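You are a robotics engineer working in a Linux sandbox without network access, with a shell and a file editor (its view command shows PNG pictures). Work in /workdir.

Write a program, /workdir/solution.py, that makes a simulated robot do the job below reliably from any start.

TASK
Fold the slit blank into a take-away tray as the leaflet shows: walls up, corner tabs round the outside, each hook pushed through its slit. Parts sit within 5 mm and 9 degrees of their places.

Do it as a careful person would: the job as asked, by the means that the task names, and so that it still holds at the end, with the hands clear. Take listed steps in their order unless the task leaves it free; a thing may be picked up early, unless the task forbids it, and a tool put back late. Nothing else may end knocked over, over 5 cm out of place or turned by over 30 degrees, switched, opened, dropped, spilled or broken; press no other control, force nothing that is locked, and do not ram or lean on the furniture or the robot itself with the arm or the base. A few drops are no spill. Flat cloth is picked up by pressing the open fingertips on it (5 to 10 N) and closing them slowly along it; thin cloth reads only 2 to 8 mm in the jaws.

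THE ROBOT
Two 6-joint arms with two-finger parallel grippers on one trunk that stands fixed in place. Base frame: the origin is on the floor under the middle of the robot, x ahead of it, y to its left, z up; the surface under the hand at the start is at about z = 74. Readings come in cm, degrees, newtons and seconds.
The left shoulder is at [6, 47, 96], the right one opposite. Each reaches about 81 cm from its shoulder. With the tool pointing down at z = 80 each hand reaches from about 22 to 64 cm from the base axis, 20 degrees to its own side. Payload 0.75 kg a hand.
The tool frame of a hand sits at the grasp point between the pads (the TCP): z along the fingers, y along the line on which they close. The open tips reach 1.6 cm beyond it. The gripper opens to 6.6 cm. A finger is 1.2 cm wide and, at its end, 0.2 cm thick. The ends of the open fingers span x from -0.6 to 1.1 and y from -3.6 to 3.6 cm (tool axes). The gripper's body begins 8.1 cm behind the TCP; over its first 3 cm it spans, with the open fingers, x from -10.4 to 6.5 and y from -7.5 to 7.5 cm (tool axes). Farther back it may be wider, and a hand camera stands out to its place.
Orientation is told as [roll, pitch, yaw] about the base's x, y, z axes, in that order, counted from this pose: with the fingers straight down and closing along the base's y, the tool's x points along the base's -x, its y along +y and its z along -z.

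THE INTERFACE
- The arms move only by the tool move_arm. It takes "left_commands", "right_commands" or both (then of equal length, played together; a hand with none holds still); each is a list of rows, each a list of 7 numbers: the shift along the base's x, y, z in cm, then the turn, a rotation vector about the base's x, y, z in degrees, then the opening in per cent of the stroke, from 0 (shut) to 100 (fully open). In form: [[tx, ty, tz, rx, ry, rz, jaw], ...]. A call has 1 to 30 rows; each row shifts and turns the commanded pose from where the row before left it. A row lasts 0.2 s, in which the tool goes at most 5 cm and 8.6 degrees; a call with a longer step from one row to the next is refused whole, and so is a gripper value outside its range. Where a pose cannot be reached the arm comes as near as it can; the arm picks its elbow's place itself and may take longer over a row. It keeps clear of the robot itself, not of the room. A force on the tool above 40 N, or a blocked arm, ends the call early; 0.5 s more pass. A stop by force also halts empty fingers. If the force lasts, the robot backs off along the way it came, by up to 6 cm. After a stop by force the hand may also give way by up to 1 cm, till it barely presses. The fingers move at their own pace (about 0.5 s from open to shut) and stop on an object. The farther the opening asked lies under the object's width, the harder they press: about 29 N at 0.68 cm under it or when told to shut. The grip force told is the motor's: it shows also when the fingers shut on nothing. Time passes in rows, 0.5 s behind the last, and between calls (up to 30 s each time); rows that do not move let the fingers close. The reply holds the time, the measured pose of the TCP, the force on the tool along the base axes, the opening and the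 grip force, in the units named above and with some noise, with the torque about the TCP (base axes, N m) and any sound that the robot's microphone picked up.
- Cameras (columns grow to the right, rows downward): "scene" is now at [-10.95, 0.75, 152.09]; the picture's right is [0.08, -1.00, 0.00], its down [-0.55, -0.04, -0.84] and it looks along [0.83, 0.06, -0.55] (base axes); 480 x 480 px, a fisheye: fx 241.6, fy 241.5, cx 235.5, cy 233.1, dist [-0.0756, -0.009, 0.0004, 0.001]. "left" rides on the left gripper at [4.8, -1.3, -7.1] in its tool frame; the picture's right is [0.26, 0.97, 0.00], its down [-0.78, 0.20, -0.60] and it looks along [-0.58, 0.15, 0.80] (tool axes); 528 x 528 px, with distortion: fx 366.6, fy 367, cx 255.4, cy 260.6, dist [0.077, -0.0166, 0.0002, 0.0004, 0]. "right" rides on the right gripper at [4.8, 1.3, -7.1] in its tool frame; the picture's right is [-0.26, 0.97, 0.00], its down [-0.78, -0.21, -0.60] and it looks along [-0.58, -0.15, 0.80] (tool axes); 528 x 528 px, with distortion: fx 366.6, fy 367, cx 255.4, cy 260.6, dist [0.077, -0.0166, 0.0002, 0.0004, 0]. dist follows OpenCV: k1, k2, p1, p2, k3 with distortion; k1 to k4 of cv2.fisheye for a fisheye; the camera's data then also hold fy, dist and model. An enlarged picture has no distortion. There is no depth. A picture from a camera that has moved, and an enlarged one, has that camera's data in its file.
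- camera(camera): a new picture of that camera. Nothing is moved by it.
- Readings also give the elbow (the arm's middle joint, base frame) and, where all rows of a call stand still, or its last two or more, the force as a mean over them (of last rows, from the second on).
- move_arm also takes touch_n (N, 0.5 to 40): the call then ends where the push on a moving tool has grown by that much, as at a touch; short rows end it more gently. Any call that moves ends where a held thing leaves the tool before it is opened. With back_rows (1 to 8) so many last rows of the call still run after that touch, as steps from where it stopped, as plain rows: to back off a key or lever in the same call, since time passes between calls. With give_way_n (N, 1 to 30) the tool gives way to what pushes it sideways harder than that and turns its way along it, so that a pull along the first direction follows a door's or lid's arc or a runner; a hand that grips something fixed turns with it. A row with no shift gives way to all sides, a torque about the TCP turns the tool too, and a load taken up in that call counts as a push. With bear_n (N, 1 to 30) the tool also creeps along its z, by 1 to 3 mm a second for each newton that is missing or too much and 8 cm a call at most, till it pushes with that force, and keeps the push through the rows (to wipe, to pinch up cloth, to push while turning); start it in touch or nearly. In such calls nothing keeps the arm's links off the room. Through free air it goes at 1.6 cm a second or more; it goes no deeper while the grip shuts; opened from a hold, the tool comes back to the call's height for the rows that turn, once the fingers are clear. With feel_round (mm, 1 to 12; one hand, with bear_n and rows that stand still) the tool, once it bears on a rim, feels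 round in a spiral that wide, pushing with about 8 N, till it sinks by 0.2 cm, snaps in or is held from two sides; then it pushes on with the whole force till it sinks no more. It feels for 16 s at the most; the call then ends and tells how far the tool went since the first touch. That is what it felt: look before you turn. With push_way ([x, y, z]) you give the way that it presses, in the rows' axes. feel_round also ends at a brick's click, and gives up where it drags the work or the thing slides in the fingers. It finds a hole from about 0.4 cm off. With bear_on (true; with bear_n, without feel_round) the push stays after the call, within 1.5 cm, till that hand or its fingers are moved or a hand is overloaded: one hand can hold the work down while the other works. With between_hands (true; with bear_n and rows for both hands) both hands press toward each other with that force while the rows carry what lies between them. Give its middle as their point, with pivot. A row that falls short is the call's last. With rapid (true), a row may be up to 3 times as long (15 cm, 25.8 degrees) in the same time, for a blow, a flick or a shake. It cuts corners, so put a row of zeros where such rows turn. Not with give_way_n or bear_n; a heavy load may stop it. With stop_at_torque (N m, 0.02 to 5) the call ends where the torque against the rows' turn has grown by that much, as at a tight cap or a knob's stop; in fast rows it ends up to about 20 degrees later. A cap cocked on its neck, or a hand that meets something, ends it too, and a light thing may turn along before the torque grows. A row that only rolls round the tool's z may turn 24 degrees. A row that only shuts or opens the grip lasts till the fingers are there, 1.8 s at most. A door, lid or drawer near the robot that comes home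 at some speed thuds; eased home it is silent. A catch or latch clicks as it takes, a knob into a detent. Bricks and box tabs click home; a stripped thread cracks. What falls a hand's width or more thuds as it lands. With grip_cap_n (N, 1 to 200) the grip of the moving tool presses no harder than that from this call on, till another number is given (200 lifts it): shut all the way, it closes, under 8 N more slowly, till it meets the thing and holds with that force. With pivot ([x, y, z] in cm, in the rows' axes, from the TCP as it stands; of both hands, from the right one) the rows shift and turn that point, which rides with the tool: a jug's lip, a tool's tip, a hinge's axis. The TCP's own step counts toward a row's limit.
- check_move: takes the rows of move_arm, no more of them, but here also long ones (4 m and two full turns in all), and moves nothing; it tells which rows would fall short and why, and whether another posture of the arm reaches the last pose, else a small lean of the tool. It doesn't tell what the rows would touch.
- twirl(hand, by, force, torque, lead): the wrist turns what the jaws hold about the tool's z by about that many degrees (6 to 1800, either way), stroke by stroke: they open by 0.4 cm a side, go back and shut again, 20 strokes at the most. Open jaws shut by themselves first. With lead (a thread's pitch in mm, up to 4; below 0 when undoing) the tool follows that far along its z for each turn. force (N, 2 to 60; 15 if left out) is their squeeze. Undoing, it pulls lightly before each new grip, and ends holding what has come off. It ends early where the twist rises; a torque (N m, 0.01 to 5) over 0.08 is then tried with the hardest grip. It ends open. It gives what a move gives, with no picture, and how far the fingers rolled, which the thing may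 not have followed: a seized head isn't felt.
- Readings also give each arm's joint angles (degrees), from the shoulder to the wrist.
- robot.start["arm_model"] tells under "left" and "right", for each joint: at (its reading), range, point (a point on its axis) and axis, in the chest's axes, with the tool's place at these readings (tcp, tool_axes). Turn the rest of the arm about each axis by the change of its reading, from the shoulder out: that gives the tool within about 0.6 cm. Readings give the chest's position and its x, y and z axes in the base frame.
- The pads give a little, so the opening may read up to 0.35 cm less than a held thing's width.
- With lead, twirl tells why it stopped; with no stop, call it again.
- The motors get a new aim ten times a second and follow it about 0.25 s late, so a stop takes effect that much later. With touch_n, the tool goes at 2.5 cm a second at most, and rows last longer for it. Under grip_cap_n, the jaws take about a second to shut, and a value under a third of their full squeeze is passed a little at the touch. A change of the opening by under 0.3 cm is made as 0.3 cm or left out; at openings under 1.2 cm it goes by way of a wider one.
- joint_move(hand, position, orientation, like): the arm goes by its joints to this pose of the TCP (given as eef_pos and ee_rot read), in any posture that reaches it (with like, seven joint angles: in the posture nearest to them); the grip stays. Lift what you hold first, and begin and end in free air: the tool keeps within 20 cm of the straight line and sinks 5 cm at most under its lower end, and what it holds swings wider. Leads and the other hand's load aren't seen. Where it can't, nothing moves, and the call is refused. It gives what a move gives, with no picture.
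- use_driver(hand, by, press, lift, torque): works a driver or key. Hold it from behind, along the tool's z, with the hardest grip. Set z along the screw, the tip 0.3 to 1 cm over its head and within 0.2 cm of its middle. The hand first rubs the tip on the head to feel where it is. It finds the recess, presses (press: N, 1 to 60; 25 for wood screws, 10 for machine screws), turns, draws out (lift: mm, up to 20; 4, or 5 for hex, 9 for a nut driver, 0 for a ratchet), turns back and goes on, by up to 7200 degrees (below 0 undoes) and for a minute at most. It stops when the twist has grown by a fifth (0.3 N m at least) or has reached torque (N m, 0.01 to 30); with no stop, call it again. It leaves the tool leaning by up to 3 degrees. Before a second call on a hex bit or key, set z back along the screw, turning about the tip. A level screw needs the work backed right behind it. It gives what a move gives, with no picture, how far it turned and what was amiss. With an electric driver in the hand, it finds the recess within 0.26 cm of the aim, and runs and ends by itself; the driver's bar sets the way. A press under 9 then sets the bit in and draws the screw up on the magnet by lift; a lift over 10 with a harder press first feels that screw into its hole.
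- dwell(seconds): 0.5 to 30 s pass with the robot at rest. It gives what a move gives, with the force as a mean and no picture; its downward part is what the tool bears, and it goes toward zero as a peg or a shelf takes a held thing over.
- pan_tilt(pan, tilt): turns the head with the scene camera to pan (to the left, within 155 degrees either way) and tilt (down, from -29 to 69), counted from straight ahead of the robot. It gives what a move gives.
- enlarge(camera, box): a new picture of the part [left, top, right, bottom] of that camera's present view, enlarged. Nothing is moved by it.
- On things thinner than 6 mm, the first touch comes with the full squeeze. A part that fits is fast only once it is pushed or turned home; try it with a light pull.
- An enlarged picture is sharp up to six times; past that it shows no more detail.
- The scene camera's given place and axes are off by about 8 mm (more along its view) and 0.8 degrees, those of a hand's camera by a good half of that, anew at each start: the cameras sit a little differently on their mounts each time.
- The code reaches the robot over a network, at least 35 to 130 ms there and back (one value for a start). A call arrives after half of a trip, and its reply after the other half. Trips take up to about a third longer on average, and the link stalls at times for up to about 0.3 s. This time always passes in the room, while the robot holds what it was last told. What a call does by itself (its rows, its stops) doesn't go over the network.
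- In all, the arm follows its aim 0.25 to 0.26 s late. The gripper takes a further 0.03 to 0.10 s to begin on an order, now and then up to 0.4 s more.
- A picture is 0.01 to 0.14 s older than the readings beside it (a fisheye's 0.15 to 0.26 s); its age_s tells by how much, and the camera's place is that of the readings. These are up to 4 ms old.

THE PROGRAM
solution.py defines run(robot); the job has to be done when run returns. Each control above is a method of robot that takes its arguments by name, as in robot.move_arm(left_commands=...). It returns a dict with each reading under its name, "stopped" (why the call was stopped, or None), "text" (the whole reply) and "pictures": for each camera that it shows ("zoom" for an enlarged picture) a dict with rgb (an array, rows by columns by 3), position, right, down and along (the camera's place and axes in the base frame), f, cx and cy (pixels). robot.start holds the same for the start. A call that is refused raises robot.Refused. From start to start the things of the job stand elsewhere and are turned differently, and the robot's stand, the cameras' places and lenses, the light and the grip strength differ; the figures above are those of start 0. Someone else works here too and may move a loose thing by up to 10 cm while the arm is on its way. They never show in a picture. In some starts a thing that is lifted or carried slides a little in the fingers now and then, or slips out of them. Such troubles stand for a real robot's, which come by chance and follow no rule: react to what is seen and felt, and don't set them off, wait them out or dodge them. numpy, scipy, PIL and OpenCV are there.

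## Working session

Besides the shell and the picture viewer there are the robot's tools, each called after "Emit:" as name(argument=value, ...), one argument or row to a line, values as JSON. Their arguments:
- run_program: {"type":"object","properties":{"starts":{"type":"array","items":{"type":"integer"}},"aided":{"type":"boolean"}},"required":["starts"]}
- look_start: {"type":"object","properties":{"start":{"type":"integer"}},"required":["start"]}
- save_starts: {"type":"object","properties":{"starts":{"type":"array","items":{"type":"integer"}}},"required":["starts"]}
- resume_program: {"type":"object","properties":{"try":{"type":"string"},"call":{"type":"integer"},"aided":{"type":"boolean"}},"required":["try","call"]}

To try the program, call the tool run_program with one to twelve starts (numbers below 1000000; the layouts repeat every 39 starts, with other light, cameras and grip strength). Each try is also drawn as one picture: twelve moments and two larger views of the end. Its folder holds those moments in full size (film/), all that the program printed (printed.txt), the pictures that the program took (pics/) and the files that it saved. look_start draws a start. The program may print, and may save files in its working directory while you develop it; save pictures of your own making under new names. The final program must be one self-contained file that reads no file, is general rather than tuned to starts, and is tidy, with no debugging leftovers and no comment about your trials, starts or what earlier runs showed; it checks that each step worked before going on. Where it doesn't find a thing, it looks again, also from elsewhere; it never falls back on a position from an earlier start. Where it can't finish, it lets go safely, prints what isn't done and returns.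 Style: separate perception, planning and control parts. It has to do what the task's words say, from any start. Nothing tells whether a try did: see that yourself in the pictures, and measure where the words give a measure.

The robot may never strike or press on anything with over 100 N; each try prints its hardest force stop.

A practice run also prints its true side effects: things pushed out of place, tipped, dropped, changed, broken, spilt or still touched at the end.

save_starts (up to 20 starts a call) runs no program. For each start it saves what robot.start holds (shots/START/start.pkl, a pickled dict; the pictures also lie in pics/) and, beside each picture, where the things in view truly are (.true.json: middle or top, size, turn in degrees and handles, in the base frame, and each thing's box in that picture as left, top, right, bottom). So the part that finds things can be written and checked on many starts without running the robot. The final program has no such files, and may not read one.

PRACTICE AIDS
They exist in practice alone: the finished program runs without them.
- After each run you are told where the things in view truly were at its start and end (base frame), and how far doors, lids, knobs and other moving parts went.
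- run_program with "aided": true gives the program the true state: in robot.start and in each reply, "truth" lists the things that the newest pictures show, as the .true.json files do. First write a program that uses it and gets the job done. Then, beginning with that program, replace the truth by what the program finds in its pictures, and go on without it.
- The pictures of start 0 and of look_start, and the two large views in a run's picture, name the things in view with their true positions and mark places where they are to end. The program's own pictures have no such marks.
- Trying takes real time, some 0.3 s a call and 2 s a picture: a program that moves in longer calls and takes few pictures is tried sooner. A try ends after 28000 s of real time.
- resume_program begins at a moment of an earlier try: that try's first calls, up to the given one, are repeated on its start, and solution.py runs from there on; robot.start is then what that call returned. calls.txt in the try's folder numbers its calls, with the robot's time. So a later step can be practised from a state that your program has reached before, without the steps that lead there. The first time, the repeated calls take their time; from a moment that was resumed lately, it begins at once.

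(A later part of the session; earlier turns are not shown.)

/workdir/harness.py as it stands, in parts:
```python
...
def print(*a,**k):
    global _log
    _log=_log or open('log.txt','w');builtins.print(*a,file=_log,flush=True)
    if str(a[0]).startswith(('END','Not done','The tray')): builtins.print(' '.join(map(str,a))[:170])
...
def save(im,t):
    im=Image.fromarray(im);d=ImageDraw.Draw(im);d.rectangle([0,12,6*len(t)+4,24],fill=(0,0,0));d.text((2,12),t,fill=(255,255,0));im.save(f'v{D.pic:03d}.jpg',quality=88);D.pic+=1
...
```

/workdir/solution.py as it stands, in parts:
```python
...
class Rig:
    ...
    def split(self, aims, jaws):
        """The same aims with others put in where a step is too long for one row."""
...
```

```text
truly, at the start (base frame, cm): slit tray blank middle [29.6, -2.6, 74.1], turned -107.0 degrees; slit tray blank back right hook middle [36.4, -24.5, 74.1], turned to 0.0 degrees (shut 90.0, open 0.0); slit tray blank back right corner tab middle [37.1, -22.4, 74.1], turned to 0.0 degrees (shut 90.0, open 0.0); slit tray blank left end wall middle [34.6, 13.6, 74.1], turned to 0.0 degrees (shut 90.0, open 0.0); slit tray blank right end wall middle [24.7, -18.8, 74.1], turned to 0.0 degrees (shut 90.0, open 0.0); slit tray blank back left corner tab middle [46.9, 9.7, 74.1], turned to 0.0 degrees (shut 90.0, open 0.0); slit tray blank back left hook middle [47.5, 11.8, 74.1], turned to 0.0 degrees (shut 90.0, open 0.0); tray leaflet middle [61.1, -18.8, 87.3], turned -88.0 degrees; slit tray blank back side wall middle [41.9, -6.3, 74.1], turned to 0.0 degrees (shut 90.0, open 0.0)
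truly, at the end (base frame, cm): slit tray blank middle [32.9, 0.0, 74.1], turned -89.0 degrees; slit tray blank right end wall middle [33.1, -15.1, 76.0], turned to 89.5 degrees (shut 90.0, open 0.0); slit tray blank left end wall middle [32.7, 15.0, 76.0], turned to 89.4 degrees (shut 90.0, open 0.0); slit tray blank front right corner tab middle [23.7, -15.5, 76.1], turned to 89.6 degrees (shut 90.0, open 0.0); slit tray blank front right hook middle [25.4, -14.9, 76.1], turned to 90.3 degrees (shut 90.0, open 0.0); slit tray blank front left hook middle [25.0, 14.7, 76.1], turned to 92.3 degrees (shut 90.0, open 0.0); slit tray blank front left corner tab middle [23.3, 15.2, 76.1], turned to 89.9 degrees (shut 90.0, open 0.0); slit tray blank back left hook middle [40.4, 14.9, 76.1], turned to 92.6 degrees (shut 90.0, open 0.0); slit tray blank back right hook middle [40.7, -14.7, 76.1], turned to 90.4 degrees (shut 90.0, open 0.0); slit tray blank back left corner tab middle [42.0, 15.4, 76.1], turned to 90.1 degrees (shut 90.0, open 0.0); slit tray blank back right corner tab middle [42.4, -15.2, 76.1], turned to 89.8 degrees (shut 90.0, open 0.0); tray leaflet middle [61.2, -18.8, 87.3], turned -89.0 degrees; slit tray blank front side wall middle [22.0, -0.2, 76.0], turned to 90.7 degrees (shut 90.0, open 0.0); slit tray blank back side wall middle [43.7, 0.1, 76.0], turned to 90.9 degrees (shut 90.0, open 0.0)
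truly, parts that move: slit tray blank back right hook turns from 90 (shut) to 0 (open) degrees: 0 at the start, 0 to 172 on the way, 90.4 at the end; slit tray blank back right corner tab turns from 90 (shut) to 0 (open) degrees: 0 at the start, 0 to 90.4 on the way, 89.8 at the end; slit tray blank left end wall turns from 90 (shut) to 0 (open) degrees: 0 at the start, -0.4 to 171.2 on the way, 89.4 at the end; slit tray blank right end wall turns from 90 (shut) to 0 (open) degrees: 0 at the start, 0 to 169.3 on the way, 89.5 at the end; slit tray blank back left corner tab turns from 90 (shut) to 0 (open) degrees: 0 at the start, 0 to 90.2 on the way, 90.1 at the end; slit tray blank back left hook turns from 90 (shut) to 0 (open) degrees: 0 at the start, 0 to 172 on the way, 92.6 at the end; slit tray blank back side wall turns from 90 (shut) to 0 (open) degrees: 0 at the start, 0 to 90.9 on the way, 90.9 at the end; slit tray blank front left hook turns from 90 (shut) to 0 (open) degrees: 0 at the start, 0 to 172 on the way, 92.3 at the end
The tray is folded and all four hooks hold.

start 117003: the program ran to its end; ended at 1419 s after 973 calls; force stops 0; side effects: none; picture: runs/081_start117003/film.png
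truly, at the start (base frame, cm): slit tray blank middle [31.4, 0.0, 74.1], turned -108.0 degrees; slit tray blank left end wall middle [36.7, 16.1, 74.1], turned to 0.0 degrees (shut 90.0, open 0.0); slit tray blank front left corner tab middle [24.4, 20.0, 74.1], turned to 0.0 degrees (shut 90.0, open 0.0); slit tray blank right end wall middle [26.0, -16.1, 74.1], turned to 0.0 degrees (shut 90.0, open 0.0); slit tray blank front left hook middle [25.1, 22.1, 74.1], turned to 0.0 degrees (shut 90.0, open 0.0); slit tray blank back right corner tab middle [38.4, -20.1, 74.1], turned to 0.0 degrees (shut 90.0, open 0.0); slit tray blank back right hook middle [37.6, -22.1, 74.1], turned to 0.0 degrees (shut 90.0, open 0.0); slit tray blank front side wall middle [19.2, 4.0, 74.1], turned to 0.0 degrees (shut 90.0, open 0.0); slit tray blank back left corner tab middle [48.9, 11.9, 74.1], turned to 0.0 degrees (shut 90.0, open 0.0); slit tray blank back left hook middle [49.6, 14.0, 74.1], turned to 0.0 degrees (shut 90.0, open 0.0); slit tray blank back side wall middle [43.5, -4.1, 74.1], turned to 0.0 degrees (shut 90.0, open 0.0); tray leaflet middle [57.9, -21.7, 87.3], turned -111.0 degrees
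truly, at the end (base frame, cm): slit tray blank middle [37.6, 3.0, 74.1], turned -114.0 degrees; slit tray blank front left corner tab middle [35.1, 20.8, 76.1], turned to 89.8 degrees (shut 90.0, open 0.0); slit tray blank front left hook middle [36.5, 19.7, 76.1], turned to 93.8 degrees (shut 90.0, open 0.0); slit tray blank back right corner tab middle [40.1, -14.8, 76.1], turned to 89.3 degrees (shut 90.0, open 0.0); slit tray blank left end wall middle [43.6, 16.8, 76.0], turned to 89.4 degrees (shut 90.0, open 0.0); slit tray blank back right hook middle [38.7, -13.6, 76.1], turned to 89.7 degrees (shut 90.0, open 0.0); slit tray blank right end wall middle [31.6, -10.8, 76.0], turned to 89.4 degrees (shut 90.0, open 0.0); slit tray blank front side wall middle [27.6, 7.4, 76.0], turned to 90.7 degrees (shut 90.0, open 0.0); slit tray blank front right hook middle [24.7, -7.5, 76.1], turned to 89.9 degrees (shut 90.0, open 0.0); tray leaflet middle [57.9, -21.7, 87.3], turned -111.0 degrees; slit tray blank front right corner tab middle [22.9, -7.3, 76.1], turned to 89.6 degrees (shut 90.0, open 0.0); slit tray blank back left hook middle [50.6, 13.5, 76.1], turned to 94.2 degrees (shut 90.0, open 0.0); slit tray blank back left corner tab middle [52.3, 13.3, 76.1], turned to 90.1 degrees (shut 90.0, open 0.0); slit tray blank back side wall middle [47.6, -1.3, 76.0], turned to 90.9 degrees (shut 90.0, open 0.0)
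truly, parts that move: slit tray blank left end wall turns from 90 (shut) to 0 (open) degrees: 0 at the start, 0 to 169.5 on the way, 89.4 at the end; slit tray blank front left corner tab turns from 90 (shut) to 0 (open) degrees: 0 at the start, 0 to 90.2 on the way, 89.8 at the end; slit tray blank right end wall turns from 90 (shut) to 0 (open) degrees: 0 at the start, 0 to 167.8 on the way, 89.4 at the end; slit tray blank front left hook turns from 90 (shut) to 0 (open) degrees: 0 at the start, 0 to 172 on the way, 93.8 at the end; slit tray blank back right corner tab turns from 90 (shut) to 0 (open) degrees: 0 at the start, 0 to 90.2 on the way, 89.3 at the end; slit tray blank back right hook turns from 90 (shut) to 0 (open) degrees: 0 at the start, 0 to 172 on the way, 89.7 at the end; slit tray blank front side wall turns from 90 (shut) to 0 (open) degrees: 0 at the start, 0 to 90.9 on the way, 90.7 at the end; slit tray blank back left corner tab turns from 90 (shut) to 0 (open) degrees: 0 at the start, 0 to 90.2 on the way, 90.1 at the end
The tray is folded and all four hooks hold.

start 156005: the program ran to its end; ended at 1623 s after 1083 calls; force stops 0; side effects: none; picture: runs/081_start156005/film.png
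truly, at the start (base frame, cm): slit tray blank middle [28.1, 0.3, 74.1], turned -79.0 degrees; slit tray blank right end wall middle [31.3, -16.3, 74.1], turned to 0.0 degrees (shut 90.0, open 0.0); slit tray blank back right corner tab middle [43.9, -13.8, 74.1], turned to 0.0 degrees (shut 90.0, open 0.0); slit tray blank back right hook middle [44.3, -16.0, 74.1], turned to 0.0 degrees (shut 90.0, open 0.0); slit tray blank back side wall middle [40.7, 2.7, 74.1], turned to 0.0 degrees (shut 90.0, open 0.0); slit tray blank left end wall middle [25.0, 17.0, 74.1], turned to 0.0 degrees (shut 90.0, open 0.0); slit tray blank back left corner tab middle [37.7, 19.3, 74.1], turned to 0.0 degrees (shut 90.0, open 0.0); tray leaflet middle [58.6, 8.2, 87.3], turned -91.0 degrees; slit tray blank back left hook middle [37.3, 21.4, 74.1], turned to 0.0 degrees (shut 90.0, open 0.0)
truly, at the end (base frame, cm): slit tray blank middle [36.6, 7.7, 74.1], turned -98.0 degrees; slit tray blank front left corner tab middle [29.4, 24.2, 76.1], turned to 89.5 degrees (shut 90.0, open 0.0); slit tray blank front left hook middle [31.0, 23.4, 76.1], turned to 93.5 degrees (shut 90.0, open 0.0); slit tray blank left end wall middle [38.6, 22.7, 76.0], turned to 89.4 degrees (shut 90.0, open 0.0); slit tray blank back left hook middle [46.2, 21.4, 76.1], turned to 92.1 degrees (shut 90.0, open 0.0); slit tray blank back left corner tab middle [47.9, 21.7, 76.1], turned to 89.4 degrees (shut 90.0, open 0.0); slit tray blank front side wall middle [25.9, 9.2, 76.0], turned to 90.9 degrees (shut 90.0, open 0.0); slit tray blank right end wall middle [34.7, -7.2, 76.0], turned to 89.4 degrees (shut 90.0, open 0.0); slit tray blank front right corner tab middle [25.4, -6.2, 76.1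], turned to 90.2 degrees (shut 90.0, open 0.0); slit tray blank front right hook middle [27.1, -5.9, 76.1], turned to 92.0 degrees (shut 90.0, open 0.0); slit tray blank back right hook middle [42.3, -8.0, 76.1], turned to 90.5 degrees (shut 90.0, open 0.0); slit tray blank back right corner tab middle [43.9, -8.7, 76.1], turned to 90.0 degrees (shut 90.0, open 0.0); slit tray blank back side wall middle [47.4, 6.3, 76.0], turned to 90.7 degrees (shut 90.0, open 0.0); tray leaflet middle [59.1, 8.2, 87.3], turned -91.0 degrees
truly, parts that move: slit tray blank right end wall turns from 90 (shut) to 0 (open) degrees: 0 at the start, 0 to 168 on the way, 89.4 at the end; slit tray blank back right corner tab turns from 90 (shut) to 0 (open) degrees: 0 at the start, 0 to 90.4 on the way, 90 at the end; slit tray blank back right hook turns from 90 (shut) to 0 (open) degrees: 0 at the start, 0 to 172 on the way, 90.5 at the end; slit tray blank back side wall turns from 90 (shut) to 0 (open) degrees: 0 at the start, -1.4 to 90.9 on the way, 90.7 at the end; slit tray blank left end wall turns from 90 (shut) to 0 (open) degrees: 0 at the start, -0.8 to 167.6 on the way, 89.4 at the end; slit tray blank back left corner tab turns from 90 (shut) to 0 (open) degrees: 0 at the start, 0 to 90.2 on the way, 89.4 at the end; slit tray blank back left hook turns from 90 (shut) to 0 (open) degrees: 0 at the start, 0 to 172 on the way, 92.1 at the end; slit tray blank front side wall turns from 90 (shut) to 0 (open) degrees: 0.1 at the start, 0 to 90.9 on the way, 90.9 at the end
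The tray is folded and all four hooks hold.

start 390007: the program ran to its end; ended at 1594 s after 1031 calls; force stops 0; side effects: none; picture: runs/081_start390007/film.png
truly, at the start (base frame, cm): slit tray blank middle [37.9, -16.8, 74.1], turned -122.0 degrees; slit tray blank front left corner tab middle [35.7, 4.3, 74.1], turned to 0.0 degrees (shut 90.0, open 0.0); slit tray blank front left hook middle [36.9, 6.1, 74.1], turned to 0.0 degrees (shut 90.0, open 0.0); slit tray blank left end wall middle [46.8, -2.4, 74.1], turned to 0.0 degrees (shut 90.0, open 0.0); slit tray blank front side wall middle [27.0, -10.2, 74.1], turned to 0.0 degrees (shut 90.0, open 0.0); slit tray blank right end wall middle [29.0, -31.3, 74.1], turned to 0.0 degrees (shut 90.0, open 0.0); slit tray blank back right corner tab middle [40.1, -37.9, 74.1], turned to 0.0 degrees (shut 90.0, open 0.0); slit tray blank back right hook middle [38.9, -39.8, 74.1], turned to 0.0 degrees (shut 90.0, open 0.0); slit tray blank back left corner tab middle [57.7, -9.3, 74.1], turned to 0.0 degrees (shut 90.0, open 0.0); slit tray blank back left hook middle [58.9, -7.4, 74.1], turned to 0.0 degrees (shut 90.0, open 0.0); slit tray blank back side wall middle [48.8, -23.5, 74.1], turned to 0.0 degrees (shut 90.0, open 0.0); tray leaflet middle [66.6, -21.6, 87.3], turned -124.0 degrees
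truly, at the end (base frame, cm): slit tray blank middle [40.7, -4.7, 74.1], turned -101.0 degrees; slit tray blank front right corner tab middle [28.4, -17.9, 76.1], turned to 89.2 degrees (shut 90.0, open 0.0); slit tray blank front right hook middle [30.2, -17.7, 76.1], turned to 90.8 degrees (shut 90.0, open 0.0); slit tray blank right end wall middle [37.7, -19.5, 76.0], turned to 89.4 degrees (shut 90.0, open 0.0); slit tray blank back right hook middle [45.2, -20.8, 76.1], turned to 90.9 degrees (shut 90.0, open 0.0); slit tray blank back right corner tab middle [46.8, -21.6, 76.1], turned to 90.0 degrees (shut 90.0, open 0.0); slit tray blank front left corner tab middle [34.5, 12.2, 76.1], turned to 89.6 degrees (shut 90.0, open 0.0); slit tray blank front left hook middle [36.0, 11.3, 76.1], turned to 93.5 degrees (shut 90.0, open 0.0); slit tray blank left end wall middle [43.6, 10.1, 76.0], turned to 89.4 degrees (shut 90.0, open 0.0); slit tray blank front side wall middle [30.0, -2.6, 76.0], turned to 90.4 degrees (shut 90.0, open 0.0); slit tray blank back left hook middle [51.1, 8.3, 76.1], turned to 93.5 degrees (shut 90.0, open 0.0); slit tray blank back side wall middle [51.3, -6.9, 76.0], turned to 90.9 degrees (shut 90.0, open 0.0); slit tray blank back left corner tab middle [52.9, 8.4, 76.1], turned to 89.8 degrees (shut 90.0, open 0.0); tray leaflet middle [66.6, -21.6, 87.3], turned -124.0 degrees
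truly, parts that move: slit tray blank front left corner tab turns from 90 (shut) to 0 (open) degrees: 0 at the start, 0 to 90.3 on the way, 89.6 at the end; slit tray blank front left hook turns from 90 (shut) to 0 (open) degrees: 0 at the start, 0 to 172 on the way, 93.5 at the end; slit tray blank left end wall turns from 90 (shut) to 0 (open) degrees: 0 at the start, -0.1 to 171.2 on the way, 89.4 at the end; slit tray blank front side wall turns from 90 (shut) to 0 (open) degrees: 0 at the start, 0 to 90.9 on the way, 90.4 at the end; slit tray blank right end wall turns from 90 (shut) to 0 (open) degrees: 0 at the start, 0 to 172 on the way, 89.4 at the end; slit tray blank back right corner tab turns from 90 (shut) to 0 (open) degrees: 0 at the start, 0 to 90.2 on the way, 90 at the end; slit tray blank back right hook turns from 90 (shut) to 0 (open) degrees: 0 at the start, 0 to 172 on the way, 90.9 at the end; slit tray blank back left corner tab turns from 90 (shut) to 0 (open) degrees: 0 at the start, 0 to 90.2 on the way, 89.8 at the end
Trying again: the front left hook has not gone far enough
The tray is folded and all four hooks hold.

start 585015: the program ran to its end; ended at 1696 s after 1192 calls; force stops 0; side effects: none; picture: runs/081_start585015/film.png
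truly, at the start (base frame, cm): slit tray blank middle [31.5, 3.5, 74.1], turned -94.0 degrees; slit tray blank left end wall middle [32.5, 20.4, 74.1], turned to 0.0 degrees (shut 90.0, open 0.0); slit tray blank back left hook middle [45.5, 21.7, 74.1], turned to 0.0 degrees (shut 90.0, open 0.0); slit tray blank back left corner tab middle [45.4, 19.5, 74.1], turned to 0.0 degrees (shut 90.0, open 0.0); slit tray blank right end wall middle [30.4, -13.4, 74.1], turned to 0.0 degrees (shut 90.0, open 0.0); slit tray blank back right corner tab middle [43.3, -14.1, 74.1], turned to 0.0 degrees (shut 90.0, open 0.0); slit tray blank back right hook middle [43.2, -16.3, 74.1], turned to 0.0 degrees (shut 90.0, open 0.0); tray leaflet middle [59.5, -9.9, 87.3], turned -88.0 degrees; slit tray blank back side wall middle [44.2, 2.7, 74.1], turned to 0.0 degrees (shut 90.0, open 0.0)
truly, at the end (base frame, cm): slit tray blank middle [38.1, 4.3, 74.1], turned -93.0 degrees; slit tray blank front left corner tab middle [29.4, 20.0, 76.1], turned to 90.3 degrees (shut 90.0, open 0.0); slit tray blank front left hook middle [31.0, 19.4, 76.1], turned to 92.4 degrees (shut 90.0, open 0.0); slit tray blank left end wall middle [38.7, 19.4, 76.0], turned to 89.5 degrees (shut 90.0, open 0.0); slit tray blank back left hook middle [46.4, 18.8, 76.1], turned to 90.1 degrees (shut 90.0, open 0.0); slit tray blank back left corner tab middle [48.1, 19.2, 76.1], turned to 90.1 degrees (shut 90.0, open 0.0); slit tray blank front right corner tab middle [28.0, -10.6, 76.1], turned to 89.5 degrees (shut 90.0, open 0.0); slit tray blank front right hook middle [29.7, -10.2, 76.1], turned to 90.4 degrees (shut 90.0, open 0.0); slit tray blank right end wall middle [37.4, -10.7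, 76.0], turned to 89.4 degrees (shut 90.0, open 0.0); slit tray blank back right hook middle [45.1, -10.8, 76.1], turned to 90.2 degrees (shut 90.0, open 0.0); slit tray blank back right corner tab middle [46.7, -11.4, 76.1], turned to 89.5 degrees (shut 90.0, open 0.0); slit tray blank front side wall middle [27.2, 4.8, 76.0], turned to 90.9 degrees (shut 90.0, open 0.0); tray leaflet middle [59.7, -9.9, 87.3], turned -88.0 degrees; slit tray blank back side wall middle [48.9, 3.8, 76.0], turned to 90.6 degrees (shut 90.0, open 0.0)
truly, parts that move: slit tray blank left end wall turns from 90 (shut) to 0 (open) degrees: 0 at the start, -0.1 to 169.5 on the way, 89.5 at the end; slit tray blank back left hook turns from 90 (shut) to 0 (open) degrees: 0 at the start, -0.3 to 172 on the way, 90.1 at the end; slit tray blank back left corner tab turns from 90 (shut) to 0 (open) degrees: 0 at the start, 0 to 90.5 on the way, 90.1 at the end; slit tray blank right end wall turns from 90 (shut) to 0 (open) degrees: 0 at the start, 0 to 169.2 on the way, 89.4 at the end; slit tray blank back right corner tab turns from 90 (shut) to 0 (open) degrees: 0 at the start, 0 to 90.4 on the way, 89.5 at the end; slit tray blank back right hook turns from 90 (shut) to 0 (open) degrees: 0 at the start, 0 to 172 on the way, 90.2 at the end; slit tray blank back side wall turns from 90 (shut) to 0 (open) degrees: 0 at the start, 0 to 90.9 on the way, 90.6 at the end; slit tray blank front side wall turns from 90 (shut) to 0 (open) degrees: 0 at the start, 0 to 90.9 on the way, 90.9 at the end
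Trying again: the left hand does not see the blank where it was
The tray is folded and all four hooks hold.

start 780017: the program ran to its end; ended at 1623 s after 1122 calls; force stops 1, the hardest at 40 N; side effects: none; picture: runs/081_start780017/film.png
truly, at the start (base frame, cm): slit tray blank middle [35.0, -1.8, 74.1], turned -116.0 degrees; slit tray blank front left corner tab middle [30.9, 19.1, 74.1], turned to 0.0 degrees (shut 90.0, open 0.0); slit tray blank front left hook middle [31.9, 21.0, 74.1], turned to 0.0 degrees (shut 90.0, open 0.0); slit tray blank left end wall middle [42.5, 13.4, 74.1], turned to 0.0 degrees (shut 90.0, open 0.0); slit tray blank front side wall middle [23.5, 3.9, 74.1], turned to 0.0 degrees (shut 90.0, open 0.0); slit tray blank right end wall middle [27.4, -16.9, 74.1], turned to 0.0 degrees (shut 90.0, open 0.0); slit tray blank back right corner tab middle [39.0, -22.6, 74.1], turned to 0.0 degrees (shut 90.0, open 0.0); slit tray blank back right hook middle [38.0, -24.5, 74.1], turned to 0.0 degrees (shut 90.0, open 0.0); slit tray blank back left corner tab middle [54.0, 7.5, 74.1], turned to 0.0 degrees (shut 90.0, open 0.0); slit tray blank back left hook middle [55.0, 9.5, 74.1], turned to 0.0 degrees (shut 90.0, open 0.0); tray leaflet middle [58.6, -20.6, 87.3], turned -100.0 degrees; slit tray blank back side wall middle [46.4, -7.5, 74.1], turned to 0.0 degrees (shut 90.0, open 0.0)
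truly, at the end (base frame, cm): slit tray blank middle [37.5, 5.0, 74.1], turned -115.0 degrees; slit tray blank front left corner tab middle [35.5, 22.8, 76.1], turned to 89.8 degrees (shut 90.0, open 0.0); slit tray blank front left hook middle [36.8, 21.7, 76.1], turned to 94.0 degrees (shut 90.0, open 0.0); slit tray blank left end wall middle [43.9, 18.6, 76.0], turned to 89.4 degrees (shut 90.0, open 0.0); slit tray blank back right corner tab middle [39.5, -12.9, 76.1], turned to 89.6 degrees (shut 90.0, open 0.0); slit tray blank back right hook middle [38.2, -11.7, 76.1], turned to 90.6 degrees (shut 90.0, open 0.0); slit tray blank front side wall middle [27.7, 9.6, 76.0], turned to 90.7 degrees (shut 90.0, open 0.0); slit tray blank right end wall middle [31.2, -8.7, 76.0], turned to 89.4 degrees (shut 90.0, open 0.0); slit tray blank back left hook middle [50.7, 15.1, 76.1], turned to 90.6 degrees (shut 90.0, open 0.0); tray leaflet middle [58.7, -20.7, 87.3], turned -100.0 degrees; slit tray blank back left corner tab middle [52.5, 14.9, 76.1], turned to 90.1 degrees (shut 90.0, open 0.0); slit tray blank front right hook middle [24.3, -5.2, 76.1], turned to 90.0 degrees (shut 90.0, open 0.0); slit tray blank front right corner tab middle [22.6, -5.0, 76.1], turned to 89.3 degrees (shut 90.0, open 0.0); slit tray blank back side wall middle [47.4, 0.4, 76.0], turned to 90.9 degrees (shut 90.0, open 0.0)
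truly, parts that move: slit tray blank front left corner tab turns from 90 (shut) to 0 (open) degrees: 0 at the start, 0 to 90.1 on the way, 89.8 at the end; slit tray blank front left hook turns from 90 (shut) to 0 (open) degrees: 0 at the start, 0 to 172 on the way, 94 at the end; slit tray blank left end wall turns from 90 (shut) to 0 (open) degrees: 0 at the start, 0 to 172 on the way, 89.4 at the end; slit tray blank front side wall turns from 90 (shut) to 0 (open) degrees: 0 at the start, 0 to 90.9 on the way, 90.7 at the end; slit tray blank right end wall turns from 90 (shut) to 0 (open) degrees: 0 at the start, 0 to 161.9 on the way, 89.4 at the end; slit tray blank back right corner tab turns from 90 (shut) to 0 (open) degrees: 0 at the start, 0 to 90.2 on the way, 89.6 at the end; slit tray blank back right hook turns from 90 (shut) to 0 (open) degrees: 0 at the start, 0 to 172 on the way, 90.6 at the end; slit tray blank back left corner tab turns from 90 (shut) to 0 (open) degrees: 0 at the start, 0 to 90.2 on the way, 90.1 at the end
Trying again: stopped in row 1 (left hand): the force on the tool passed its limit at 40 N (the readings are from after the stop); the commanded pose is now the measured one
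The tray is folded and all four hooks hold.
```

```bash
cd /workdir && cmp solution.py runs/081_start112/solution.py && cmp solution.py runs/078_start143/solution.py && echo same file; grep -n "open(\|pickle\|truth\|TODO" solution.py; cat runs/07[89]_start*/printed.txt runs/081_start*/printed.txt | sed 's/row [0-9]* (.* hand)//' | cut -c1-90 | sort | uniq -c; python3 -c "
from PIL import Image;import glob,os
n=lambda f:int(os.path.basename(f).split('_')[0])
P=sorted(glob.glob('runs/081_start780017/pics/*.png'),key=n)
F=[[f for f in P if 'zoom' in f][-1],[f for f in P if 'left' in f or 'right' in f][-1]]
im=Image.new('RGB',(1056,528))
for k,f in enumerate(F): im.paste(Image.open(f).resize((528,528)),(528*k,0))
im.save('m0.png');print(F)"
```

```text
same file
     36 The tray is folded and all four hooks hold.
      1 Trying again: a pose was out of reach
      2 Trying again: stopped in : the force on the tool passed its limit at 40 N (the readings ar
      3 Trying again: stopped in : the held thing left the tool; the commanded pose is now the mea
      1 Trying again: the front left hook has not gone far enough
      1 Trying again: the front right hook has not gone far enough
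      1 Trying again: the left hand cannot reach
      4 Trying again: the left hand does not see the blank where it was
      3 Trying again: the right hand does not see the blank where it was
['runs/081_start780017/pics/1175_zoom.png', 'runs/081_start780017/pics/1164_left.png']
```

View /workdir/m0.png

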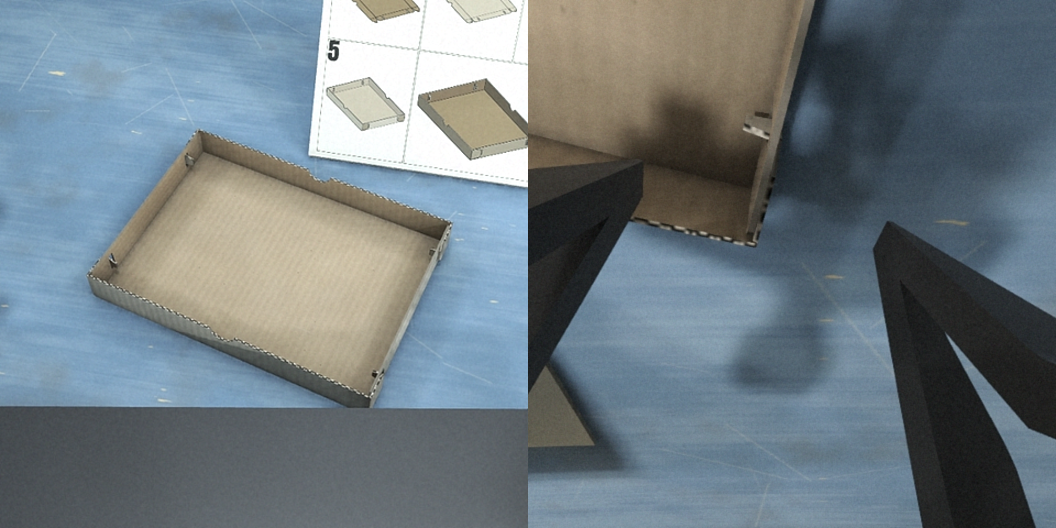

